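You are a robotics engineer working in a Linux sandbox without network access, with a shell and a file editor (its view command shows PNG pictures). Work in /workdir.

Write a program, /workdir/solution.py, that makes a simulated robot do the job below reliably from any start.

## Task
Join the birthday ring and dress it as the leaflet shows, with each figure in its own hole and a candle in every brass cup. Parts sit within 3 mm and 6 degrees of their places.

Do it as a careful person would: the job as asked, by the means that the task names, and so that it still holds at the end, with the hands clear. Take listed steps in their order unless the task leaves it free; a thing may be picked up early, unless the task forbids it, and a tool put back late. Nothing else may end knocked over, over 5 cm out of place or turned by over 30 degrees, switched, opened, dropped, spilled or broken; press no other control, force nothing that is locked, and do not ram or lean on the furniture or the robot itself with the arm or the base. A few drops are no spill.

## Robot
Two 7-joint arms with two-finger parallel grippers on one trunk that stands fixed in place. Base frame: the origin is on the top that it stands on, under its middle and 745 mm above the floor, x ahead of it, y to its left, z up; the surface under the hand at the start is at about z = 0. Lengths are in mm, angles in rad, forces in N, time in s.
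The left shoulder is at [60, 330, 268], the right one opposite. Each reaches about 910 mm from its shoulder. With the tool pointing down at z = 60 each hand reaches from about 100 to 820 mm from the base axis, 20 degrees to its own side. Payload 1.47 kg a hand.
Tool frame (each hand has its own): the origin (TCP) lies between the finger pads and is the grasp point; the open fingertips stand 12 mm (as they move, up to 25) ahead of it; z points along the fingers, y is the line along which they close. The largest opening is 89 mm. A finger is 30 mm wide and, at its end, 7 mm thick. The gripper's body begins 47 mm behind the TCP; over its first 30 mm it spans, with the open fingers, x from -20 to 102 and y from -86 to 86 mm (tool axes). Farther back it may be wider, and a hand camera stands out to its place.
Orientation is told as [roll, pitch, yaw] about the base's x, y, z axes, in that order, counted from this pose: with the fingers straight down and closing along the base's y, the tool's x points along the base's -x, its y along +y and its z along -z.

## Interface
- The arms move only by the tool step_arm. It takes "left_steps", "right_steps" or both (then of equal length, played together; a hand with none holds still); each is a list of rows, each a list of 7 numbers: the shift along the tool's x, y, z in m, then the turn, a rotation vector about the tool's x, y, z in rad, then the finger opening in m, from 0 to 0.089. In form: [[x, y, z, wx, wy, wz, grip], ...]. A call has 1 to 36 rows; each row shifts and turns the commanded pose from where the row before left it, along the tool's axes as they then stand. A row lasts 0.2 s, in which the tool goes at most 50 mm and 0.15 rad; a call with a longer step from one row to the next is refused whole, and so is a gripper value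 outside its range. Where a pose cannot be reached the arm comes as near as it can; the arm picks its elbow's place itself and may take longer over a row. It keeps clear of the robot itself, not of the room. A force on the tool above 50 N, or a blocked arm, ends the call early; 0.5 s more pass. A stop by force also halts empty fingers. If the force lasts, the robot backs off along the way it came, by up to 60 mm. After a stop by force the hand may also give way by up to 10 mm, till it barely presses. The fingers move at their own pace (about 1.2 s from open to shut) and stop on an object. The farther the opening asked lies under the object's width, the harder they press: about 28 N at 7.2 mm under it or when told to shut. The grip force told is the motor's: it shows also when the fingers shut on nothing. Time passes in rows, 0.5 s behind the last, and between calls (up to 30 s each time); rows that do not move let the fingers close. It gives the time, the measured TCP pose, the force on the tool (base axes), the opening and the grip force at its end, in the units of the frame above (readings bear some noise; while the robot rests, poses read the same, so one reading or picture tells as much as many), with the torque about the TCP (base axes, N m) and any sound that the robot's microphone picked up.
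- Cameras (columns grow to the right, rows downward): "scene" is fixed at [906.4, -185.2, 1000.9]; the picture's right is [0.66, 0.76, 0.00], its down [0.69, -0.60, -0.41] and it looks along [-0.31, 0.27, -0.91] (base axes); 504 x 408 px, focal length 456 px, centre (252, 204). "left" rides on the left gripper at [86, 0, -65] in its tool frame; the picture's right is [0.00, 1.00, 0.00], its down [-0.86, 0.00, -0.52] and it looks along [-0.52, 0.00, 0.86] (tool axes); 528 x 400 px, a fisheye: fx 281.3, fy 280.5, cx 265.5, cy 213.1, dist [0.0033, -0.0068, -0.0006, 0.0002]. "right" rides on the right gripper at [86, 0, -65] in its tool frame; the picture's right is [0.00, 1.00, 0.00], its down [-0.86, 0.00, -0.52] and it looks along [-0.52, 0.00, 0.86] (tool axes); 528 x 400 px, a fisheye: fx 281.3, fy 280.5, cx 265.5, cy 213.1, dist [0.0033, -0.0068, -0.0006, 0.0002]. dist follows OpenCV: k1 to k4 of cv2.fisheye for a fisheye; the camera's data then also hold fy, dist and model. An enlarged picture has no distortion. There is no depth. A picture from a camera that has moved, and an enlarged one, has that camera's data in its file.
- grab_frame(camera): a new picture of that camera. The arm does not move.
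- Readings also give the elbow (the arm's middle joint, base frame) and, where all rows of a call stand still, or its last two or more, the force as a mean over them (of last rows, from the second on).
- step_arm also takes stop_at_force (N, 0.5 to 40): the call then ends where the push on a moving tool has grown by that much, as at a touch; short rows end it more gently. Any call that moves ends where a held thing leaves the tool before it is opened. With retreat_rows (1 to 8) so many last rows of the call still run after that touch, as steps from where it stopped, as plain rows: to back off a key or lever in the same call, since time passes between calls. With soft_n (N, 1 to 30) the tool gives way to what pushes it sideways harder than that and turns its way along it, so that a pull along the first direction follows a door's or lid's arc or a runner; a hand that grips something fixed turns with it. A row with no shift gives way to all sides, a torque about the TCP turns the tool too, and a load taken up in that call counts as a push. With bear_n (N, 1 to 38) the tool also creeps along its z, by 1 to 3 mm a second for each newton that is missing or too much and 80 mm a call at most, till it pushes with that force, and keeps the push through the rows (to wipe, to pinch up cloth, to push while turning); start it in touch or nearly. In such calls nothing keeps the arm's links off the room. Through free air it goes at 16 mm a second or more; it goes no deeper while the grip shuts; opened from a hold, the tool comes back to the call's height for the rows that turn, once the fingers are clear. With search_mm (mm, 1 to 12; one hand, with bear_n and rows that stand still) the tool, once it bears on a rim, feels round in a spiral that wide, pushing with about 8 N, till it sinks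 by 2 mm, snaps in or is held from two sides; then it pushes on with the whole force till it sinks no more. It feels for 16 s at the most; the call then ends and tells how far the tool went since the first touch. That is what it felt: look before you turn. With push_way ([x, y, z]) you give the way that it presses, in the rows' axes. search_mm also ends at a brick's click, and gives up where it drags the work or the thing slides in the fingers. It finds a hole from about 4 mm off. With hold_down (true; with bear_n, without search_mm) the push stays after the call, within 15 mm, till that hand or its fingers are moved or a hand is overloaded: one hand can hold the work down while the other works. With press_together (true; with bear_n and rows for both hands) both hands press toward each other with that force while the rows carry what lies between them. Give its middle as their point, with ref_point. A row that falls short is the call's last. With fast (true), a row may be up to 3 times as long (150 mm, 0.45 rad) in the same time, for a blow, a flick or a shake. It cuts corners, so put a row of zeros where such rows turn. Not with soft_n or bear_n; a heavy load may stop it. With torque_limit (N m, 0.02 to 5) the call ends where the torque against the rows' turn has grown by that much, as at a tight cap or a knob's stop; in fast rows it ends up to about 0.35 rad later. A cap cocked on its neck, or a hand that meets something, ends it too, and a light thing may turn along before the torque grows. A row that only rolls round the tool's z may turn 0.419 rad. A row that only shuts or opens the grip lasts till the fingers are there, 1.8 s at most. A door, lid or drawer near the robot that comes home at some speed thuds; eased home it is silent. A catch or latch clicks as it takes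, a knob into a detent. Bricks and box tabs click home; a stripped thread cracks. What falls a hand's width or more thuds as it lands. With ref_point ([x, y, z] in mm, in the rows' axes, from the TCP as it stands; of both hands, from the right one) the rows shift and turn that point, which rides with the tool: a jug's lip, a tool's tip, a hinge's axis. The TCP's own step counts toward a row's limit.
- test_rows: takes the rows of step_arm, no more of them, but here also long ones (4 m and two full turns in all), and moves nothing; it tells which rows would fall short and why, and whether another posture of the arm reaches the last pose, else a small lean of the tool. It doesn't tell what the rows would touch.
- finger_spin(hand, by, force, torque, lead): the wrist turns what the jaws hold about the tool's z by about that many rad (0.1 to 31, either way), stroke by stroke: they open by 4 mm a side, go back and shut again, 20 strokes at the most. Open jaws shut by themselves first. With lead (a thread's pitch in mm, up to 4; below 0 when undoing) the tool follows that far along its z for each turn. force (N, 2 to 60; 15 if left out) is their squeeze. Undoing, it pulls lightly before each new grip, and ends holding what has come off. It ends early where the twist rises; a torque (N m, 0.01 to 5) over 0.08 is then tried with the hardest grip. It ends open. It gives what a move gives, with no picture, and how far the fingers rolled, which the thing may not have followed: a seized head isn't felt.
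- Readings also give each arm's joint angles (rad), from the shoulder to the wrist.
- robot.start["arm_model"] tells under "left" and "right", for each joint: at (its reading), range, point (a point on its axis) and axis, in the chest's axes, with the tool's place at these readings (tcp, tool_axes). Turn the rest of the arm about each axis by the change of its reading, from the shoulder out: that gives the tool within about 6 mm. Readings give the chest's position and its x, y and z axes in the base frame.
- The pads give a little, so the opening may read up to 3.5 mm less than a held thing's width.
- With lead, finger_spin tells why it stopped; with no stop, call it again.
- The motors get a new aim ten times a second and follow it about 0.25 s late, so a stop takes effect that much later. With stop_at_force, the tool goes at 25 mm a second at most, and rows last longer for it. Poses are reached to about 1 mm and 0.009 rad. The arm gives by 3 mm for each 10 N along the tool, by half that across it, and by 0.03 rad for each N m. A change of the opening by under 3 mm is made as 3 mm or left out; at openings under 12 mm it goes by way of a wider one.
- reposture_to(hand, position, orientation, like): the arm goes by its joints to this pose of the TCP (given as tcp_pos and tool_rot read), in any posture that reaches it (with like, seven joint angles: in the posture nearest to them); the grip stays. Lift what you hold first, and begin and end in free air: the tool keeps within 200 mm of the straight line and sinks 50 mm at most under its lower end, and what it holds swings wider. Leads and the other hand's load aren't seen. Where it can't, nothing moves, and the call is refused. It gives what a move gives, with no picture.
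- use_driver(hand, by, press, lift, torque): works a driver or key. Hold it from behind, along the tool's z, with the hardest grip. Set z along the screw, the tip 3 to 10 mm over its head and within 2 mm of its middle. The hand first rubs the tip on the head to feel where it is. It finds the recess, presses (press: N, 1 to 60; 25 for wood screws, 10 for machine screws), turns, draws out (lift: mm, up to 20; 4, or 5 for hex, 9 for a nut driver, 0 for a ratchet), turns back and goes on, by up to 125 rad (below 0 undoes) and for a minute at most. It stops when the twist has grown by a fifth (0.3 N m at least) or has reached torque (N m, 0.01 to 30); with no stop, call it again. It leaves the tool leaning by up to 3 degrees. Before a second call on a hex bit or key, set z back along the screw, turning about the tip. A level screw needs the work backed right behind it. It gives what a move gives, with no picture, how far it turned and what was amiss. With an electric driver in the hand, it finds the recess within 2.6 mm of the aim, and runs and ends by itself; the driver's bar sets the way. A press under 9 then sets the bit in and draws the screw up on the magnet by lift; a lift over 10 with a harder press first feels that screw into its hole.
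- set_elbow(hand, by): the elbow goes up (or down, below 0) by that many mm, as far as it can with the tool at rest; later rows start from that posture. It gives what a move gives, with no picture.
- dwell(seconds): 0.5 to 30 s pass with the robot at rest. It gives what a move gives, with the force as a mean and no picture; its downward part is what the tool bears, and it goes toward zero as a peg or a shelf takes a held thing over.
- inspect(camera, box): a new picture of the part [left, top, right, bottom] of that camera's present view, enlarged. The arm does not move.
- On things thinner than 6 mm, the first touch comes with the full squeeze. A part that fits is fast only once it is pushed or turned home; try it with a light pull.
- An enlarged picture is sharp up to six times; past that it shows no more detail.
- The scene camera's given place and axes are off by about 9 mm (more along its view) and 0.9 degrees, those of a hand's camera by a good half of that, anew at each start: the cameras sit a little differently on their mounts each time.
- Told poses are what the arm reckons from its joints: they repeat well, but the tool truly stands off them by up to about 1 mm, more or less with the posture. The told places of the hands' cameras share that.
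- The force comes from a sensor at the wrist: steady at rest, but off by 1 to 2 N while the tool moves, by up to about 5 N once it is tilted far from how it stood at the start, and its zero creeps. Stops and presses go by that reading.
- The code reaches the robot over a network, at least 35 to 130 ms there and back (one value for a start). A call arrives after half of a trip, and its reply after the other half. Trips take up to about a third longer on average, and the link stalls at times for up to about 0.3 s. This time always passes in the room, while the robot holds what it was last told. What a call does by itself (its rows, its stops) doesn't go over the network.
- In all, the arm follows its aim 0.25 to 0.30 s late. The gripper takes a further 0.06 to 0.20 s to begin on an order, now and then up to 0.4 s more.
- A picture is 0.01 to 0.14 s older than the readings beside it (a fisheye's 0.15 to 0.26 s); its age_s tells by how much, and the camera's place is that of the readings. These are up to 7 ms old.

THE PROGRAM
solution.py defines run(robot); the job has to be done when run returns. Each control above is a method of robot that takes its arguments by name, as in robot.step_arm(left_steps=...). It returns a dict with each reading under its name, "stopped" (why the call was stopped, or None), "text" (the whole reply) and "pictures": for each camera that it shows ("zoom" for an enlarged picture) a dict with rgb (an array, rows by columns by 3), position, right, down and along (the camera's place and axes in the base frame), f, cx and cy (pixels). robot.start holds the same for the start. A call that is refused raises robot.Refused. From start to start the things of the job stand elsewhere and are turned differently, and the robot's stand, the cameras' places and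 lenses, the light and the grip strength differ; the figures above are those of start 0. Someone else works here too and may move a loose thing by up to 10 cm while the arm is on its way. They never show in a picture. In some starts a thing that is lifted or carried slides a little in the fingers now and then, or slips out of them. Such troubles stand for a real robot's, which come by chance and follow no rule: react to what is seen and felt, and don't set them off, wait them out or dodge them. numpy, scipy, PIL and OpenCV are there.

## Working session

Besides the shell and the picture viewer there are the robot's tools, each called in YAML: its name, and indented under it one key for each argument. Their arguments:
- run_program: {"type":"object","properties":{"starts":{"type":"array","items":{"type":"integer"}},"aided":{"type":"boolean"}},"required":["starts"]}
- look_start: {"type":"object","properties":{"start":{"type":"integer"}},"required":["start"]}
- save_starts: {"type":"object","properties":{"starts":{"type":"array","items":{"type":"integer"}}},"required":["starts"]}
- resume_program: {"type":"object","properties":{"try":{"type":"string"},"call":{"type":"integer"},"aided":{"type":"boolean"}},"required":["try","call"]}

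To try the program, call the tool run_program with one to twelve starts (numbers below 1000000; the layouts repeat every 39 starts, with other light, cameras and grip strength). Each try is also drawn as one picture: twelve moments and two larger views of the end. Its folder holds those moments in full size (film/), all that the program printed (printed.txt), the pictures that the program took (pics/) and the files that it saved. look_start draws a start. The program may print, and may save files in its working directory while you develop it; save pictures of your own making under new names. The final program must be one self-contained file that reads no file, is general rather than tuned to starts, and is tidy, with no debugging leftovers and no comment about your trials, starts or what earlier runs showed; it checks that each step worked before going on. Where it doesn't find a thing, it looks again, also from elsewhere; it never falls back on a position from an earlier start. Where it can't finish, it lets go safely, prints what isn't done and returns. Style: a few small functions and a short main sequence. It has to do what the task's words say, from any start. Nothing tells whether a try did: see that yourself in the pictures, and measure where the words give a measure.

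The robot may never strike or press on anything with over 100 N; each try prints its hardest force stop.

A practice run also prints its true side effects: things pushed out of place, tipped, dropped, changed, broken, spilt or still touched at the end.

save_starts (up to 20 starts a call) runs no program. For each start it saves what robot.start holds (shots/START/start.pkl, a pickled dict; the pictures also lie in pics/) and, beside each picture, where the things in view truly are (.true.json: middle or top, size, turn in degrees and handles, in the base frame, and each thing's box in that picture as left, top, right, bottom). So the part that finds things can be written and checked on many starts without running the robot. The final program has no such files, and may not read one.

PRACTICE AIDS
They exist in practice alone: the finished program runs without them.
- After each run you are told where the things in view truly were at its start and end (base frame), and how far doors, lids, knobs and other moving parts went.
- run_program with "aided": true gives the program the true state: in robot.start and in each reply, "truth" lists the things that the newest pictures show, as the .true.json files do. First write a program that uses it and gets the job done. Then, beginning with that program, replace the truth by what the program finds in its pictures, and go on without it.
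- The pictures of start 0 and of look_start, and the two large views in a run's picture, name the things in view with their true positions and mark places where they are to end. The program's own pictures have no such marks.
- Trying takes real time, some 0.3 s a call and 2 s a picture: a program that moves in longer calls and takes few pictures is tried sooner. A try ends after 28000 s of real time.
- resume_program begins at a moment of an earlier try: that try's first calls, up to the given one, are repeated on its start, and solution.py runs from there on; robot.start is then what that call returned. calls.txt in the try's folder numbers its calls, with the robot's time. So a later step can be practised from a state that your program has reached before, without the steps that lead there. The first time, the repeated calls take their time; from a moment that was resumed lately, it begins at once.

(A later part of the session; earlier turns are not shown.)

```bash
cd /workdir && cat src/a_model.py src/b_hand.py
```

```text
"""Join the birthday ring and dress it as its leaflet shows.

The hand cameras fit models of the parts to their pictures; a height map made
from those fits keeps the hands clear. Lengths are in mm, poses are 4 x 4
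matrices in the base frame, and most helpers also take stacks of poses.
"""
from collections import namedtuple
from contextlib import suppress
from functools import cached_property, lru_cache
from itertools import pairwise, product

import cv2
import numpy as np
from numpy.linalg import inv, norm
from scipy.spatial import ConvexHull
from scipy.spatial.transform import Rotation

rng = np.random.default_rng(0)
UP = np.array([0., 0, 1])


class Setback(Exception):
    """A step did not go as it should have."""


# ---------------------------------------------------------------- geometry

def twist(vector):
    """The pose for a shift (first three numbers) and a rotation vector."""
    vector = np.asarray(vector, float)
    pose = np.zeros(vector.shape[:-1] + (4, 4))
    turns = Rotation.from_rotvec(vector[..., 3:].reshape(-1, 3)).as_matrix()
    pose[..., :3, :3] = turns.reshape(vector.shape[:-1] + (3, 3))
    pose[..., :3, 3] = vector[..., :3]
    pose[..., 3, 3] = 1
    return pose


def untwist(pose):
    turns = Rotation.from_matrix(pose[..., :3, :3].reshape(-1, 3, 3)).as_rotvec()
    return np.concatenate([pose[..., :3, 3], turns.reshape(pose.shape[:-2] + (3,))], -1)


def shift(x=0, y=0, z=0):
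    return twist(np.stack(np.broadcast_arrays(x, y, z, 0, 0, 0), -1))


def turn(x=0, y=0, z=0):
    """A turn about one axis, in degrees."""
    return twist(np.radians(np.stack(np.broadcast_arrays(0, 0, 0, x, y, z), -1)))


def apply(pose, points):
    return points @ pose[..., :3, :3].swapaxes(-1, -2) + pose[..., None, :3, 3]


def unit(vector):
    return vector / (norm(vector, axis=-1, keepdims=True) + 1e-9)


def swing(old, new):
    """The twist that turns one direction into another by the shortest way."""
    axis = np.cross(old, new)
    angle = np.arctan2(norm(axis, axis=-1), (old * new).sum(-1))
    return np.concatenate([0 * axis, unit(axis) * angle[..., None]], -1)


def tilt(pose):
    """Degrees between the pose's z axis and the vertical."""
    return np.degrees(np.arccos(np.clip(pose[..., 2, 2], -1, 1)))


def heading(pose):
    """Degrees by which the pose is turned about z."""
    return np.degrees(np.arctan2(-pose[..., 0, 1], pose[..., 1, 1]))


def grid(*axes):
    return np.array(list(product(*axes)), float)


def circle(radius, z, count=32):
    angle = np.arange(count) * 2 * np.pi / count
    return np.c_[radius * np.cos(angle), radius * np.sin(angle), np.full(count, z)]


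# ------------------------------------------------------------------ the kit

class Shape:
    """A body made of convex pieces, each a paint and its corner points.

    rims are the edges of its holes. Each of its holds is a frame, whose y axis
    is the line along which the fingers close, the width there and how much it is disliked.
    """

    def __init__(self, pieces, rims=(), holds=(), is_round=False):
        self.pieces, self.rims, self.holds, self.is_round = pieces, rims, holds, is_round
        self.corners = np.vstack([corners for _, corners in pieces])
        self.breaks = np.cumsum([len(corners) for _, corners in pieces])[:-1]
        self.middle = (self.corners.min(0) + self.corners.max(0)) / 2
        self.radius = norm(self.corners - self.middle, axis=1).max()
        painted = [piece for piece in pieces if piece[0] not in ("wood", "stem")]
        self.paints = {paint for paint, _ in painted}
        self.cloud = scatter([corners for _, corners in painted], 160 if self.radius < 100 else 2400)

    def moved(self, pose):
        return Shape([(paint, apply(pose, corners)) for paint, corners in self.pieces],
                     [apply(pose, rim) for rim in self.rims])

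    @cached_property
    def rests(self):
        """The poses in which it stays put on a level surface, the upright one first."""
        tipped = turn(y=np.arange(-1, 170 if self.is_round else 2)) @ shift(*-self.middle)
        heights = -apply(tipped, self.corners)[..., 2].min(1)
        return [shift(z=heights[i]) @ tipped[i] for i in range(1, len(tipped) - 1)
                if heights[i] == heights[max(i - 12, 0):i + 13].min()]


def scatter(pieces, count):
    """Points spread evenly over convex pieces, just under their surface."""
    hulls = [ConvexHull(corners) for corners in pieces]
    faces = np.vstack([hull.points[hull.simplices] - .7 * hull.equations[:, None, :3] for hull in hulls])
    areas = norm(np.cross(faces[:, 1] - faces[:, 0], faces[:, 2] - faces[:, 0]), axis=1)
    chosen = np.searchsorted(areas.cumsum(), (np.arange(count) + .5) * areas.sum() / count)
    return np.einsum("nk,nkd->nd", rng.dirichlet([1] * 3, count), faces[chosen])


def turned(holds, *sections, rims=()):
    """A round part from (height, width, dislike) holds and (paint, height, radius, height, radius, ...) sections."""
    pieces = [(paint, np.vstack([circle(r, z) for z, r in np.reshape(profile, (-1, 2))]))
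              for paint, *profile in sections]
    return Shape(pieces, rims, [(shift(z=z), *hold) for z, *hold in holds], is_round=True)


def quarter(paint):
    """A ring quarter; its origin is under the middle of its arc, x points outward."""
    def spot(radius, angle, along=0):
        return apply(turn(z=angle), np.array([[radius, along, 0.]]))[0, :2] - [RING_RADIUS, 0]

    def prism(outline, chamfer=1.2):
        return np.array([[*corner, z] for corner in outline for z in (chamfer, 20 - chamfer)])

    angles = np.linspace(-33, 45, 14)
    pieces = [np.vstack([prism([spot(r, t) for r in (58, 100) for t in (a, (a + b) / 2, b)]),
                         prism([spot(r, t) for r in (59.2, 98.8) for t in (a, min(b, 44))], 0)])
              for a, b in zip(angles, angles[1:])]
    inner, outer = spot(69.1, -45, 12.3), spot(88.9, -45, 12.3)
    pieces += [prism([spot(73, 45), spot(85, 45), spot(88.4, 45, 12), spot(69.6, 45, 12)]),
               prism([spot(58, -45), spot(72.8, -45), inner, spot(58, -33)]),
               prism([spot(85.2, -45), outer] + [spot(100, t) for t in (-45, -41, -37, -33)]),
               prism([spot(58, -33), inner, outer, spot(100, -33)])]
    rims = [apply(around(angle), circle(8.25, 18.8, 24)) for angle in (-22.5, 22.5)]
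    holds = [(around(angle) @ shift(-1, 0, 12) @ turn(z=side), 44, abs(angle) / 40 + hides_socket)
             for angle in (0, -12, 12) for side, hides_socket in ((90, 0), (-90, 1))]
    return Shape([(paint, corners) for corners in pieces], rims, holds)


def around(angle, slack=0):
    """From a quarter's origin, so many degrees on round the ring; slack in the joints widens the ring."""
    return shift(-RING_RADIUS - slack) @ turn(z=angle) @ shift(RING_RADIUS + slack)


RING_RADIUS, SLACK, SITE = 79, .3, 110
BOARD_TOP, RACK_TOP, TALLEST = 9, 23, 88
LEAFLET_LEAN = turn(y=-27)
PEG = (0, 7, 1, 8, 12, 8)
SHAPES = {
    "board": Shape([("grey", grid((-155, 155), (-370, 370), (0, BOARD_TOP)))]
                   + [("wood", grid((x - half, x + half), (129, 321), (BOARD_TOP, RACK_TOP)))
                      for x, half in ((-105, 14), (-15, 16), (75, 16))]),
    "leaflet": Shape([("paper", apply(LEAFLET_LEAN, grid((-2, 0), (y, y + 70), (low, high))))
                      for y in range(-210, 210, 70)
                      for low, high in pairwise(np.linspace(0, 297 ** .6, 12) ** (1 / .6))]),
    **{paint: quarter(paint) for paint in ("green", "yellow", "red", "blue")},
    "toadstool": turned([(43, 37, 0)], ("wood", *PEG), ("stem", 12, 11.2, 15, 11, 38, 8.6),
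                        ("red", 38, 18.4, 43.5, 18.8, 48.5, 16.8, 53.6, 12.7, 56.6, 5.8, 58, 1)),
    "fir": turned([(17, 33.3, 0), (36.3, 27.4, .7), (52.5, 19.4, 2)],
                  ("wood", *PEG), ("green", 12, 16.6, 20.8, 16.7, 35, 9),
                  ("green", 34.6, 13.7, 38, 13.7, 51.5, 6.5), ("green", 51.2, 9.7, 53.8, 9.7, 70, 1)),
    "gnome": turned([(22, 25, 0), (49, 22.4, 2)], ("wood", *PEG), ("blue", 12, 12.6, 25.8, 12.6, 39, 7.3),
                    ("wood", 39, 7.4, 42.3, 10, 49, 10), ("blue", 49, 11.2, 72, .8)),
    "acorn": turned([(40, 30, 0)], ("wood", *PEG), ("brown", 12, 10, 18, 13.3, 37, 14.1),
                    ("brown", 36.3, 15.2, 43.1, 15.2, 49, 11, 51.5, 2), ("brown", 51, 2.2, 59, 1.9)),
    "cup": turned([(22, 19.5, 0), (14, 29.5, 2)], ("brass", *PEG), ("brass", 12, 12.7, 14.3, 14.9),
                  ("brass", 14.5, 9.5, 28.5, 9.8), rims=[circle(7.7, 28.5, 24)]),
    "candle": turned([(56, 12, 0)], ("wax", 0, 6.2, 70.5, 6.25, 79, 1)),
}
QUARTERS = ("green", "yellow", "red", "blue")
FIGURES = ("toadstool", "fir", "acorn", "gnome")

# The leaflet's steps in their order: what goes where, counted from which quarter, and how deep.
Place = namedtuple("Place", "kind quarter offset depth")
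PLACES = ([Place(kind, quarter, around(90, SLACK), 20) for quarter, kind in pairwise(QUARTERS)]
          + [Place("cup", quarter, around(-22.5) @ shift(z=8), 12) for quarter in QUARTERS]
          + [Place(kind, quarter, around(22.5) @ shift(z=8), 12) for quarter, kind in zip(QUARTERS, FIGURES)]
          + [Place("candle", quarter, around(-22.5) @ shift(z=22), 14.5) for quarter in QUARTERS])


class Thing:
    """A thing on the table. It has no pose while it is missing or in a hand."""

    def __init__(self, kind, shape=None):
        self.kind, self.shape = kind, shape or SHAPES[kind]
        self.pose = self.place = self.taken_at = self.held_at = None
        self.detours = 0

    def __str__(self):
        return f"{self.kind} quarter" if self.kind in QUARTERS else self.kind

    @property
    def middle(self):
        return apply(self.pose, self.shape.middle[None])[0]

    @property
    def points(self):
        return apply(self.pose, self.shape.corners)


# ------------------------------------------------------- the hand and the arm

DOWN = turn(y=180)
CAMERA = shift(86.3, 0, -64.8) @ turn(y=-31.13) @ turn(z=90)
OPEN = 89
HOME = np.array([.5, .1, -.9, 1.65, .07, 1.4, -.4])
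Way = namedtuple("Way", "cost pose joints")


def fingertip(gap):
    """How far the fingertips stand ahead of the TCP at this opening."""
    return 25 - (gap / 2 - 7) ** 2 / 108


def finger_boxes(gap):
    """Pads, backs and links of both fingers, as x, y and z ranges in the tool frame."""
    sizes = [(16, 7, 0, 40), (8, 14, 8, 46), (14, 20, 38, 56), (9, 35, 50, 68), (9, 48, 60, 90)]
    tip = fingertip(gap)
    return [((-half, half), sorted((side * gap / 2, side * (gap / 2 + thick))), (tip - back, tip - front))
            for half, thick, front, back in sizes for side in (-1, 1)]


BODY_BOXES = [((-25, 25), (-52, 52), (-85, -47)), ((-38, 38), (-52, 52), (-150, -85)),
              ((-38, 38), (-38, 38), (-290, -150)), ((-56, -33), (-17, 17), (-122, -82)),
              ((73, 103), (-14, 14), (-86, -55)), ((37, 90), (-10, 10), (-130, -75))]


@lru_cache(None)
def hand_points(gap, margin):
    """Points on the hand's surface, grown by a margin (by half of it at the fingertips)."""
    points = []
    for box, extra in [(box, 0) for box in finger_boxes(gap)] + [(box, 3) for box in BODY_BOXES]:
        low, high = np.transpose(box) + [[-margin - extra], [margin + extra]]
        high[2] = min(high[2], fingertip(gap) + margin / 2)
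        step = 6 if high[2] > 0 else 18 if high[2] < -120 else 11
        block = grid(*[np.linspace(a, b, int((b - a) / step) + 2) for a, b in zip(low, high)])
        points.append(block[((block == low) | (block == high)).any(1)])
    return np.vstack(points)


class Heights:
    """The height of whatever stands on the table, in cells of 1 mm."""
    CORNER = np.array([-100, -800])

    def __init__(self, things, floor=0):
        self.top = np.full((1600, 1100), floor, np.float32)
        pieces = [apply(thing.pose, corners) for thing in things for _, corners in thing.shape.pieces]
        for corners in sorted(pieces, key=lambda corners: corners[:, 2].max()):
            outline = cv2.convexHull(np.rint(corners[:, :2] - self.CORNER).astype(np.int32))
            cv2.fillConvexPoly(self.top, outline, max(corners[:, 2].max(), floor))
        self.top = cv2.dilate(self.top, np.ones((3, 3), np.uint8))

    def cells(self, points):
        cell = np.rint(points[..., :2] - self.CORNER).astype(int)
        return cell[..., 1].clip(0, 1599), cell[..., 0].clip(0, 1099)

    def under(self, points):
        return self.top[self.cells(points)]

    def room(self, points):
        """How far the bare board, or the bare table, stretches around each point."""
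        bare = (self.top == cv2.erode(self.top, None)) & (self.top < BOARD_TOP + 1)
        return cv2.distanceTransform(np.uint8(bare), cv2.DIST_L2, 3)[self.cells(points)]

    def clearance(self, points, floor=0):
        """The least height of each set of points over what stands under them, or over a raised floor."""
        return (points[..., 2] - np.maximum(self.under(points), floor)).min(-1)


def raised(tool, height):
    """The tool pose drawn up, in the plane between the fingers."""
    up = unit(UP - tool[2, 1] * tool[:3, 1])
    return shift(*up * height / up[2]) @ tool


def sweep(start, goals, long_way, steps):
    """Straight paths to the goals, on which the tool rolls the short or the long way round."""
    share = np.linspace(0, 1, steps + 1)[:, None, None]
    swings = swing(start[:3, 2], goals[:, :3, 2])
    rolls = heading(inv(twist(swings) @ start) @ goals)
    rolls -= long_way * np.copysign(360, rolls)
    paths = twist(share * swings) @ start @ turn(z=share[..., 0] * rolls)
    paths[..., :3, 3] = start[:3, 3] + share * (goals[:, :3, 3] - start[:3, 3])
    return paths


class Arm:
    """One arm: its readings, its kinematics and its moves."""

    def __init__(self, robot, side):
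        self.robot, self.side = robot, side
        self.reading = robot.start
        self.lens = robot.start["pictures"][side]
        self.mount = np.eye(4)
        self.grey = None
        self.grip = OPEN
        self.load = None
        self.leaflet_edge = np.zeros((1, 3))
        model = robot.start["arm_model"][side]
        chest = np.array(robot.start["chest position"])
        self.zero, (self.low, self.high) = np.array(model["at"]), np.add(model["range"], [.06, -.06]).T
        self.low[[0, 3]] = -.2, .45  # keeps the shoulder's housing turned back, and the elbow bent
        self.pivots, self.axes = np.array(model["point"]) + chest, unit(np.array(model["axis"]))
        self.tool = shift(*(model["tcp"] + chest))
        self.tool[:3, :3] = Rotation.from_matrix(np.transpose(model["tool_axes"])).as_matrix()
        self.home = self.chain(HOME[None])[0][0]

    def read(self, name):
        return np.array(self.reading[f"{self.side}_{name}"])

    @property
    def joints(self):
        return self.read("joint angles")

    @property
    def pose(self):
        turned_by = Rotation.from_euler("xyz", self.read("tool_rot")).as_rotvec()
        return twist([*self.read("tcp_pos"), *turned_by]) @ DOWN

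    def chain(self, joints):
        """Tool poses, joint places and joint axes for rows of joint angles."""
        links = twist(np.pad((joints - self.zero)[..., None] * self.axes, ((0, 0), (0, 0), (3, 0))))
        links[..., :3, 3] = self.pivots - np.einsum("njab,jb->nja", links[..., :3, :3], self.pivots)
        for i in range(1, 7):
            links[:, i] = links[:, i - 1] @ links[:, i]
        pivots = np.einsum("njab,jb->nja", links[..., :3, :3], self.pivots) + links[..., :3, 3]
        return links[:, 6] @ self.tool, pivots, np.einsum("njab,jb->nja", links[..., :3, :3], self.axes)

    def follow(self, paths, joints):
        """Foresee how the joints follow the paths: their effort (inf if they can't) and their angles."""
        joints = np.tile(joints, (paths.shape[1], 1))
        effort, angles = np.zeros(len(joints)), []
        for poses in [*paths, paths[-1]]:
            tool, pivots, axes = self.chain(joints)
            error = np.c_[(poses - tool)[:, :3, 3] / 300, untwist(poses @ inv(tool))[:, 3:]]
            jacobian = np.concatenate([np.cross(axes, tool[:, None, :3, 3] - pivots) / 300, axes], 2)
            square = jacobian.swapaxes(1, 2) @ jacobian + 1e-4 * np.eye(6)
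            step = (jacobian @ np.linalg.solve(square, error[..., None]))[..., 0].clip(-.5, .5)
            joints = joints + step
            beyond = (joints < self.low) & (step < 0) | (joints > self.high) & (step > 0)
            stuck = (beyond & (abs(step) > .01)).any(1) | (np.linalg.det(square) < .15)
            housing = pivots[:, 0] + 62 * axes[:, 1] + 55 * unit(pivots[:, 2] - pivots[:, 0])
            stuck |= norm(housing[:, None] - self.leaflet_edge, axis=2).min(1) < 66
            effort += np.where(stuck, np.inf, abs(step).max(1))
            angles.append(joints)
        return np.where(norm(error, axis=1) > .03, np.inf, effort), np.array(angles)

    def links(self, joints):
        """For rows of joint angles, points on the underside of upper arm, forearm and wrist."""
        pivots, share = self.chain(joints)[1], np.linspace(0, 1, 9)[:, None]
        lines = [pivots[:, None, a] * (1 - share) + pivots[:, None, b] * share for a, b in ((1, 3), (3, 5))]
        underside = np.r_[circle(55, -10, 8), circle(35, -48, 6), [[0, 0, -58]]]
        return (np.concatenate(lines, 1)[:, 2:, None] + underside).reshape(len(pivots), -1, 3)

    def cramped(self, joints, margin, heights, room):
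        """For rows of joint angles, whether one is within a margin of its limits or the links lack that much room."""
        near_limit = (joints < self.low + margin) | (joints > self.high - margin)
        return near_limit.any(1) | (heights.clearance(self.links(joints)) < room)

    def ways(self, goals, costs, heights, joints, strain=.1):
        """The ways that lead straight from these joint angles to the goals, the cheapest first.

        Their effort is added to the goals' costs. Only a laden arm puts up with being cramped.
        """
        able = np.flatnonzero(np.isfinite(costs) & self.may_reach(goals))
        if not len(able):
            return []
        goals, costs = goals[np.r_[able, able]], costs[np.r_[able, able]]
        paths = sweep(self.chain(joints[None])[0][0], goals, np.repeat([0, 1], len(able)), 24)
        efforts, angles = self.follow(paths, joints)
        costs += strain * efforts + np.where(self.cramped(angles[-1], .3, heights, 0), 2 if self.load else np.inf, 0)
        return [Way(costs[i], goals[i], angles[-1, i]) for i in np.argsort(costs) if costs[i] < np.inf]

    def may_reach(self, goals):
        """Whether the goals, and the room for hovering over them, lie in the arm's own part of the room."""
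        wrists = apply(goals, np.array([[0, 0, -247.]]))[..., 0, :] - self.pivots[0]
        above = wrists + np.maximum(160 - goals[..., 2, 3:], 0) * UP
        inward = -np.sign(self.pivots[0, 1]) * np.array([wrists[..., 1], goals[..., 1, 3] - self.pivots[0, 1]])
        excess = [norm(above, axis=-1) - 705, 230 - norm(wrists[..., :2], axis=-1), inward.max(0) - 580]
        at_hand = norm((goals - self.pose)[..., :3, 3], axis=-1) < 50
        return np.max(excess, 0) < (10 + 15 * at_hand if self.load else 0)

    def bulk(self):
        """Points a little outside the hand and its load, in the tool frame."""
        points = [hand_points(int(max(self.read("finger_gap"), self.grip)), 10)]
        if self.load:
            held = apply(self.load.held_at, self.load.shape.corners)
            points += [held + 10 * step for step in np.r_[np.eye(3), -np.eye(3)]]
        return np.vstack(points)

    def note(self, reading):
        """Take in the reply to a move and make sure of the load; tells why the move stopped, if it did."""
        gap, self.reading = self.read("finger_gap"), reading
        dropped = "left the tool" in str(reading["stopped"]) or self.read("finger_gap") < 3
        if self.load and (dropped or self.read("finger_gap") < gap - 4):
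            part, self.load = self.load, None if dropped else self.load
            raise Setback(f"the {part} has slipped")
        if "blocked" in str(reading["stopped"]):
            raise Setback(f"the {self.side} arm is blocked")
        return reading["stopped"]

    def step(self, rows, **guard):
        return self.note(self.robot.step_arm(**{f"{self.side}_steps": rows}, **guard))

    def move(self, way, pace=40, **guard):
        """Go through the poses in straight lines, `pace` mm a row; tells why it stopped, if it did."""
        aims = []
        for here, there in zip([self.pose, *way], way):
            change = untwist(inv(here) @ there)
            count = int(max(norm(change[:3]) / pace, norm(change[3:]) / .125)) + 1
            aims += list(here @ twist(np.linspace(0, 1, count + 1)[1:, None] * change))
        for first in range(0, len(aims), 36):
            poses = np.array([self.pose, *aims[first:first + 36]])
            steps = untwist(inv(poses[:-1]) @ poses[1:]) * [.001, .001, .001, 1, 1, 1]
            stopped = self.step([[*step, self.grip / 1000] for step in steps.tolist()], **guard)
            miss = untwist(inv(self.pose) @ poses[-1])
            if stopped or norm(miss[:3]) > 6 or norm(miss[3:]) > .024:
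                return stopped or "it fell short"
        return None

    def hold_still(self):
        self.step([[0, 0, 0, 0, 0, 0, self.grip / 1000]])

    def set_grip(self, gap):
        self.grip = float(min(gap, OPEN))
        self.hold_still()

    def route(self, hover, goal, heights, margin):
        """A way up as far as needed, across, and down to `hover`, if the arm can follow one and go on to the goal."""
        start = self.pose
        paths = sweep(start, np.array([hover, hover]), np.arange(2), 96)
        links = self.links(self.follow(paths, self.joints)[1][:-1].reshape(-1, 7))
        lack = np.maximum(10 - heights.clearance(apply(paths, self.bulk()), floor=0 if self.load else TALLEST),
                          -heights.clearance(links).reshape(-1, 2))
        paths[..., 2, 3] = np.maximum(paths[..., 2, 3], (paths[..., 2, 3] + lack).max(0))
        whole = np.r_[np.linspace(start, paths[0], 5), paths[::2], np.linspace(paths[-1], goal, 8)]
        efforts, angles = self.follow(whole, self.joints)
        efforts[self.cramped(angles[-1], margin, heights, -10)] = np.inf
        if efforts.min() == np.inf:
            return None
        path = paths[:, efforts.argmin()]
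        rows = (norm(untwist(inv(path[0]) @ path[1]).reshape(2, 3), axis=1) / [40, .12]).max() * 96
        rise, *across = path[np.rint(np.linspace(0, 96, int(rows) + 2)).astype(int)]
        return [rise] * (1 + (rise[2, 3] > start[2, 3] + 5)) + across + [across[-1], hover]

    def travel(self, hover, goal, heights):
        """Go and hover over the goal. An empty hand goes by way of home if the arm would be cramped otherwise."""
        way = self.route(hover, goal, heights, margin=.12)
        if not way and not self.load:
            self.rest(heights)
        way = way or self.route(hover, goal, heights, margin=0)
        stopped = self.move(way, pace=15 if self.load else 43) if way else "there is no way"
        if stopped:
            raise Setback(f"the {self.side} hand did not get there: {stopped}")

    def rest(self, heights):
        """Go home by the joints, in short stages; rise first where a stage would pass too low."""
        for _ in range(12):
            joints = self.joints
            if norm((self.pose - self.home)[:3, 3]) < 30 and abs(HOME - joints).max() < .3:
                return
            stages = np.ceil(abs((HOME - joints) / [.8, .8, .8, .8, .8, .8, 2]).max())
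            way = np.linspace(joints, joints + (HOME - joints) / stages, 12)
            path = self.chain(way)[0]
            lack = 10 - heights.clearance(apply(path, self.bulk()), floor=TALLEST).min()
            if lack > 0:
                self.move([shift(z=lack + 15) @ self.pose])
                continue
            angles = Rotation.from_matrix((path[-1] @ DOWN)[:3, :3]).as_euler("xyz")
            try:
                self.note(self.robot.reposture_to(hand=self.side, position=path[-1, :3, 3].tolist(),
                                                  orientation=angles.tolist(), like=way[-1].tolist()))
            except self.robot.Refused:
                self.move(path)
```

```bash
cd /workdir && cat src/c_see.py src/d_find.py
```

```text
# ------------------------------------------------------------------ pictures

# A colour is log(R / G), log(G * G / (R * B)) and log brightness, less the board's grey.
# Each paint has one or more shades, each with its mean and its spread.
SHADES = [
    ("grey", (0, 0, -.02), (.03, .03, .2)),
    ("paper", (.11, -.06, .36), (.03, .03, .16)),
    ("wood", (.33, -.04, -.4), (.07, .04, .46)),
    ("wood", (.25, -.02, .15), (.03, .03, .15)),
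    ("wood", (.21, -.03, .32), (.03, .03, .15)),
    ("wax", (.26, .13, -.22), (.07, .09, .3)),
    ("wax", (.16, .13, .2), (.03, .04, .17)),
    ("green", (-.63, 1.3, -1.44), (.1, .17, .37)),
    ("green", (-.41, 1.03, -.31), (.07, .16, .24)),
    ("blue", (-.54, -.2, -1.14), (.1, .07, .34)),
    ("blue", (-.34, -.21, -.4), (.14, .05, .31)),
    ("red", (1.42, -1.36, -1.19), (.15, .15, .53)),
    ("red", (1.05, -1.03, -.4), (.12, .12, .22)),
    ("yellow", (.29, .89, -.95), (.05, .21, .41)),
    ("yellow", (.18, .51, .19), (.04, .14, .19)),
    ("brass", (.52, .58, -1.15), (.1, .15, .34)),
    ("brass", (.33, .36, -.37), (.09, .12, .39)),
    ("brass", (.2, .38, .15), (.04, .08, .3)),
    ("brown", (.59, -.11, -1.44), (.08, .09, .28)),
    ("brown", (.38, -.18, -.82), (.06, .04, .25)),
    ("black", (.16, -.08, -1.85), (.08, .07, .33)),
]
PALETTE_LOW, PALETTE_STEP, PALETTE_SIZE = np.float32([-1.1, -2, -2.7]), np.float32([.02, .02, .12]), (160, 200, 30)


@lru_cache(None)
def palette():
    """For each paint, a table of how likely each colour is to be that paint."""
    colours, odds = PALETTE_LOW + PALETTE_STEP * np.indices(PALETTE_SIZE, np.float32).reshape(3, -1).T, {}
    for paint, mean, spread in SHADES:
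        distance = (((colours - np.float32(mean)) / np.float32(spread)) ** 2).sum(1)
        odds[paint] = odds.get(paint, 0) + (1 + distance / 8) ** -5.5 / np.float32(np.prod(spread))
    total = sum(odds.values()) + np.float32(1e-3)
    return {paint: share / total for paint, share in odds.items()}


def project(lens, camera, points):
    """Pixels of points, for a pinhole or a fisheye camera."""
    local = (points - camera[:3, 3]) @ camera[:3, :3]
    if "dist" in lens:
        off_axis = np.hypot(local[..., 0], local[..., 1]) + 1e-9
        angle = np.arctan2(off_axis, local[..., 2])
        scale = angle * (1 + angle ** 2 * np.polyval(lens["dist"][::-1], angle ** 2)) / off_axis
    else:
        scale = 1 / np.maximum(local[..., 2], 10)
    focal, centre = [lens["f"], lens.get("fy", lens["f"])], [lens["cx"] - .5, lens["cy"] - .5]
    return local[..., :2] * scale[..., None] * focal + centre


def sample(image, pixels, outside=0.):
    """The image at rows and columns of pixel places."""
    return cv2.remap(image, pixels.astype(np.float32), None, cv2.INTER_LINEAR, borderValue=[outside] * 3)


def fill(size, outlines, values, ground=0):
    """An image of the convex hulls of pixel sets, each filled with its value, the highest on top."""
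    image = np.full(size, ground, np.float32)
    for i in np.argsort(values):
        cv2.fillConvexPoly(image, cv2.convexHull(np.int32(16 * outlines[i] + .5)), float(values[i]), shift=4)
    return image


def log_colour(rgb, haze):
    red, green, blue = np.log(cv2.GaussianBlur(np.float32(rgb), (0, 0), .7) + haze).transpose(2, 0, 1)
    return np.dstack([red - green, 2 * green - red - blue, (red + green + blue) / 3])


class View:
    """A picture from a hand camera."""

    def __init__(self, picture, arm):
        self.lens, self.arm = picture, arm
        self.told = shift(*picture["position"])
        self.told[:3, :3] = Rotation.from_matrix(np.c_[picture["right"], picture["down"], picture["along"]]).as_matrix()
        self.tool, self.gap, self.load = arm.pose, arm.read("finger_gap"), arm.load
        self.colour, self.tone = log_colour(picture["rgb"], 8), log_colour(picture["rgb"], 60)
        self.size = self.colour.shape[:2]

    @property
    def camera(self):
        return self.told @ self.arm.mount

    @cached_property
    def shades(self):
        """Each pixel's place in the palette."""
        cells = (self.colour - self.arm.grey - PALETTE_LOW) / PALETTE_STEP
        return np.ravel_multi_index(np.int32(cells + .5).transpose(2, 0, 1), PALETTE_SIZE, mode="clip")

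    def pixels(self, points):
        return project(self.lens, self.camera, points)

    def faces(self, thing):
        return (thing.middle - self.camera[:3, 3]) @ self.camera[:3, 2] > 0

    def shows(self, point):
        pixel = self.pixels(point)
        return (pixel > 5).all() and (pixel < np.array(self.size[::-1]) - 5).all()

    def scale(self, point):
        """Pixels to the mm at this point."""
        return self.lens["f"] / norm(self.camera[:3, 3] - point, axis=-1)

    def pieces(self, shape, pose):
        return np.split(self.pixels(apply(pose, shape.corners)), shape.breaks)


class Sight:
    """What one view shows of a thing, with the fingers and the other things allowed for."""
    UNSEEN = .4

    def __init__(self, view, thing, others):
        self.view, self.shape = view, thing.shape
        outlines, tops = [], []
        for other in filter(view.faces, others):
            for (paint, corners), outline in zip(other.shape.pieces, view.pieces(other.shape, other.pose)):
                outlines.append(outline)
                tops.append(999 if paint in self.shape.paints else apply(other.pose, corners)[:, 2].max())
        if thing is not view.load:
            outlines += [view.pixels(apply(view.tool, grid(*box))) for box in finger_boxes(view.gap) + BODY_BOXES[:1]]
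            outlines += view.pieces(view.load.shape, view.tool @ view.load.held_at) if view.load else []
        self.cover = fill(view.size, outlines, tops + [999] * (len(outlines) - len(tops)), ground=-99)
        self.paint = sum(palette()[paint][view.shades] for paint in self.shape.paints)
        hidden = np.float32(self.UNSEEN) * (self.cover > RACK_TOP + 1)
        self.evidence = np.where(self.cover > 900, hidden, np.maximum(self.paint, hidden))

    def backing(self, poses):
        """For each pose, how much of its own paint the thing would cover, less how much of others."""
        points = apply(poses, self.shape.cloud)
        pixels, scales = self.view.pixels(points), self.view.scale(points)
        gains = sample(self.evidence, pixels, self.UNSEEN) - self.UNSEEN
        if not self.shape.is_round:
            return (gains * scales ** 2).mean(1)
        spread = (pixels - pixels.mean(1, keepdims=True)) / scales[..., None]
        return gains.mean(1) * np.sqrt(abs(np.linalg.det(spread.swapaxes(1, 2) @ spread)))

    def outline(self, pose, spacing):
        """Points on the thing's visible edges, the way outward there, and the paint they bound (or "hole")."""
        shape, view = self.shape, self.view
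        pieces = view.pieces(shape, pose)
        loops = [(paint, corners[cv2.convexHull(np.float32(pixels), returnPoints=False)[:, 0]])
                 for (paint, corners), pixels in zip(shape.pieces, pieces)]
        if unit((view.camera - pose)[:3, 3]) @ pose[:3, 2] > .4:
            loops += [("hole", rim[::-1]) for rim in shape.rims]
        starts = apply(pose, np.vstack([loop for _, loop in loops]))
        ends = apply(pose, np.vstack([np.r_[loop[1:], loop[:1]] for _, loop in loops]))
        lengths = norm(ends - starts, axis=1) + 1e-9
        marks = np.arange(0, lengths.sum() - 1e-6, spacing)
        edge = np.searchsorted(lengths.cumsum(), marks)
        points = ends[edge] + (starts - ends)[edge] * ((lengths.cumsum()[edge] - marks) / lengths[edge])[:, None]
        outward = unit(view.pixels(ends) - view.pixels(starts))[edge] @ [[0, -1], [1, 0]]
        beside = view.pixels(points) + np.array([-2, 2.2])[:, None, None] * outward
        inside = sample(fill(view.size, pieces, [1] * len(pieces)), beside)[1] > .5
        paints = np.repeat([paint for paint, _ in loops], [len(loop) for _, loop in loops])[edge]
        keep = (sample(self.cover, beside, 999).max(0) < points[:, 2] + 1.5) & ((paints == "hole") | ~inside)
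        return points[keep], outward[keep], paints[keep]

    def edges(self, pose, reach):
        """Match the outline to edges within `reach` mm: points, normals, pixels found and their weights."""
        scale = self.view.scale(apply(pose, self.shape.middle[None])[0])
        points, outward, paints = self.outline(pose, max(self.shape.radius / 40, 1.5 / scale))
        if len(points) < 8:
            return None
        pixels, reach = self.view.pixels(points), max(reach * scale, 1.5)
        offsets = np.arange(-np.ceil(reach) - 1.5, np.ceil(reach) + 1.6, .5)
        lines = pixels[:, None] + offsets[:, None] * outward[:, None]
        tone, paint = sample(self.view.tone, lines), sample(self.paint, lines - outward[:, None])
        rise = (tone[:, 4:] - tone[:, :-4]) * [1, .7, .5]
        painted, on_rim = np.isin(paints, list(self.shape.paints)), paints == "hole"
        strength = norm(rise, axis=2) * np.where(painted[:, None], .4 + .6 * paint[:, :-4], 1)
        strength[on_rim] = np.maximum(rise[on_rim, :, 2], 0)
        offsets, rows = offsets[2:-2], np.arange(len(points))
        best = (strength * np.exp(-.5 * (offsets / reach) ** 2)).argmax(1).clip(1, len(offsets) - 2)
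        before, peak, after = strength[rows, best - 1], strength[rows, best], strength[rows, best + 1]
        found = offsets[best] + (.25 * (before - after) / np.minimum(before - 2 * peak + after, -1e-6)).clip(-.5, .5)
        return points, outward / scale, pixels + found[:, None] * outward, (peak / .05).clip(0, 1) ** 2


def fit(sights, pose, frame, leeway, reaches=(4, 3, 2, 1.3, .8), mount_leeway=()):
    """Move the pose till its outlines lie on the edges in the pictures; gives it and how well they do.

    leeway is how freely it may shift and turn in `frame`. With mount_leeway the
    camera's seat on its hand is fitted, too.
    """
    arm, leeway = sights[0].view.arm, np.r_[leeway, mount_leeway]
    mount, change, fitted, support = arm.mount, np.zeros(len(leeway)), pose, 0

    def misses(change, matches):
        moved = frame @ twist(change[:6]) @ inv(frame) @ pose @ inv(fitted)
        if mount_leeway:
            arm.mount = mount @ twist(change[6:])
        return np.concatenate([((view.pixels(apply(moved, points)) - found) * normals).sum(1)
                               for view, (points, normals, found, _) in matches])

    for reach in reaches:
        matches = [(sight.view, match) for sight in sights if (match := sight.edges(fitted, reach))]
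        if not matches:
            return pose, 0
        weights, miss = np.concatenate([match[3] for _, match in matches]), misses(change, matches)
        slope = np.array([(misses(change + nudge, matches) - miss) * 1e4 for nudge in np.eye(len(change)) * 1e-4])
        step = np.zeros(len(change))
        for _ in range(3):
            weighted = slope * weights / (1 + ((miss + step @ slope) * 3 / reach) ** 2)
            step = -np.linalg.solve(weighted @ slope.T + np.diag(leeway ** -2.), weighted @ miss + change / leeway ** 2)
        change = change + step
        blur = np.concatenate([np.hypot(.35, .6 * norm(match[1], axis=1)) for _, match in matches])
        support = np.mean(weights * np.exp(-.5 * (misses(change, matches) / blur) ** 2))
        fitted = frame @ twist(change[:6]) @ inv(frame) @ pose
    return fitted, support


def plausible(shape, poses):
    """Whether a thing in these poses is neither sunk into the table nor afloat."""
    lowest = (poses[..., 2, :3] @ shape.corners.T).min(-1) + poses[..., 2, 3]
    return (lowest > -5) & (lowest < 50)


def climb(sights, poses, leeway):
    """Jog the most promising poses till their paint is best backed; the best come first."""
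    def backing(poses):
        return np.where(plausible(sights[0].shape, poses), sum(sight.backing(poses) for sight in sights), -1e9)

    scores = np.concatenate([backing(batch) for batch in np.array_split(poses, len(poses) // 100 + 1)])
    poses = poses[np.argsort(-scores)[:30]]
    for size in np.geomspace(1, .15, 16):
        frames = centred(sights[0].shape, poses)
        jogs = twist(rng.normal(size=(8, len(poses), 6)) * leeway * size)
        tries = np.r_[poses[None], frames @ jogs @ inv(frames) @ poses]
        scores = backing(tries.reshape(-1, 4, 4)).reshape(9, -1)
        poses = tries[scores.argmax(0), np.arange(len(poses))]
    return poses[np.argsort(-scores.max(0))]


# ------------------------------------------------------------ finding things

FLAT = np.array([1, 1, 1e-3, 1e-5, 1e-5, .02])
LIKELY, GOOD, SURE = .35, .55, .68


def centred(shape, poses):
    """Upright frames at the middles of a shape in these poses."""
    return shift(*np.moveaxis(apply(poses, shape.middle[None])[..., 0, :], -1, 0))


def quality(sights, pose, support):
    """How sure it is that the thing is there: its edges fit and its paint shows; 0 to 1."""
    shown = [0] * 10
    for sight in sights:
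        points = apply(pose, sight.shape.cloud)
        pixels = sight.view.pixels(points)[None]
        shown += list(sample(sight.paint, pixels)[sample(sight.cover, pixels, 999) < points[:, 2]])
    return np.sqrt(support * min(1.3 * np.mean(shown), 1))


def refine(sights, pose):
    """Fit a part freely, but take it as standing straight where it nearly does."""
    shape = sights[0].shape
    sights = [sight for sight in sights if sight.view.shows(centred(shape, pose)[:3, 3])]
    if not sights:
        return pose, 0
    pose, support = fit(sights, pose, centred(shape, pose), [3, 3, 3, .15, .15, .15], (5, 4, 3, 2, 1.3, .8))
    if tilt(pose) < 100 / shape.radius:
        frame = centred(shape, pose)
        straight = frame @ twist(swing(pose[:3, 2], UP)) @ inv(frame) @ pose
        straight, as_good = fit(sights, straight, frame, [2, 2, 2, 1e-5, 1e-5, .05], (1.3, .8))
        if as_good > .95 * support:
            pose, support = straight, as_good
    return pose, quality(sights, pose, support) * plausible(shape, pose) * (.8 if tilt(pose) > 150 else 1)


def search_near(sights, spot, spread):
    """The best fit of a part about this spot, however it may stand or lie."""
    shape, count = sights[0].shape, 1200
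    sights = [sight for sight in sights if sight.view.shows(spot)]
    if len(sights) < 2:
        return None, 0
    guesses = []
    for steepest, turning in ((0, [0, 0, 1]), (135 if shape.is_round else 30, [1, 1, 1])):
        around_z, lean, spin = rng.uniform(0, [360, steepest, 360], (count, 3)).T
        poses = (shift(*rng.normal(spot, spread, (count, 3)).T) @ turn(z=around_z) @ turn(y=lean) @ turn(z=spin)
                 @ shift(*-rng.choice(shape.cloud, count).T))
        for pose in climb(sights, poses, np.r_[5, 5, 5, np.multiply(turning, 8 / shape.radius)]):
            axes = [2] if shape.is_round else [0, 2]
            if len(guesses) < 2 + steepest / 30 and all(norm((pose - old)[:3, axes]) > .3 for old in guesses):
                guesses.append(pose)
    best = surest(refine(sights, pose) for pose in guesses)
    middle = best[0] @ shift(*shape.middle)
    jogs = [turn(x=180), *twist(rng.normal(size=(3, 6)) * [2, 2, 2, .1, .1, .1])]
    return surest([best] + [refine(sights, middle @ jog @ shift(*-shape.middle)) for jog in jogs])


def surest(finds):
    return max(finds, key=lambda found: found[1])


def search(sights, board, leaflet):
    """Fits of a part at the likeliest spots all over the table, the surest first."""
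    def printed(points):
        x, y, _ = apply(inv(leaflet @ LEAFLET_LEAN), points).T
        return (x < 5) & (abs(y) < 210)

    spots = apply(board, grid(range(-300, 260, 5), range(-520, 520, 5), (13, 26, 48)))
    evidence = sum(sample(cv2.blur(sight.evidence, (5, 5)), sight.view.pixels(spots).reshape(112, -1, 2),
                          Sight.UNSEEN) for sight in sights).ravel() * ~printed(spots)
    finds = []
    for _ in range(7):
        spot = spots[evidence.argmax()]
        evidence[norm((spots - spot)[:, :2], axis=1) < 25] = 0
        nearest = sorted((sight for sight in sights if sight.view.shows(spot)),
                         key=lambda sight: -sight.view.scale(spot))
        pose, sureness = search_near(nearest[:5], spot, 4)
        if sureness > LIKELY and not printed(apply(pose, sights[0].shape.middle[None])):
            finds.append((pose, sureness))
            if sureness > SURE:
                break
    return sorted(finds, key=lambda found: -found[1])


def search_flat(sights, poses):
    """The best fit of something large that stands flat on the table."""
    pose = climb(sights, poses, 2 * FLAT * [8, 8, 1, 1, 1, 1])[0]
    pose, support = fit(sights, pose, centred(sights[0].shape, pose), 10 * FLAT, (16, 16, 10, 10, 6, 4, 3))
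    if quality(sights, pose, support) < .2:
        raise Setback("the board, the leaflet or the ring cannot be made out")
    return pose
```

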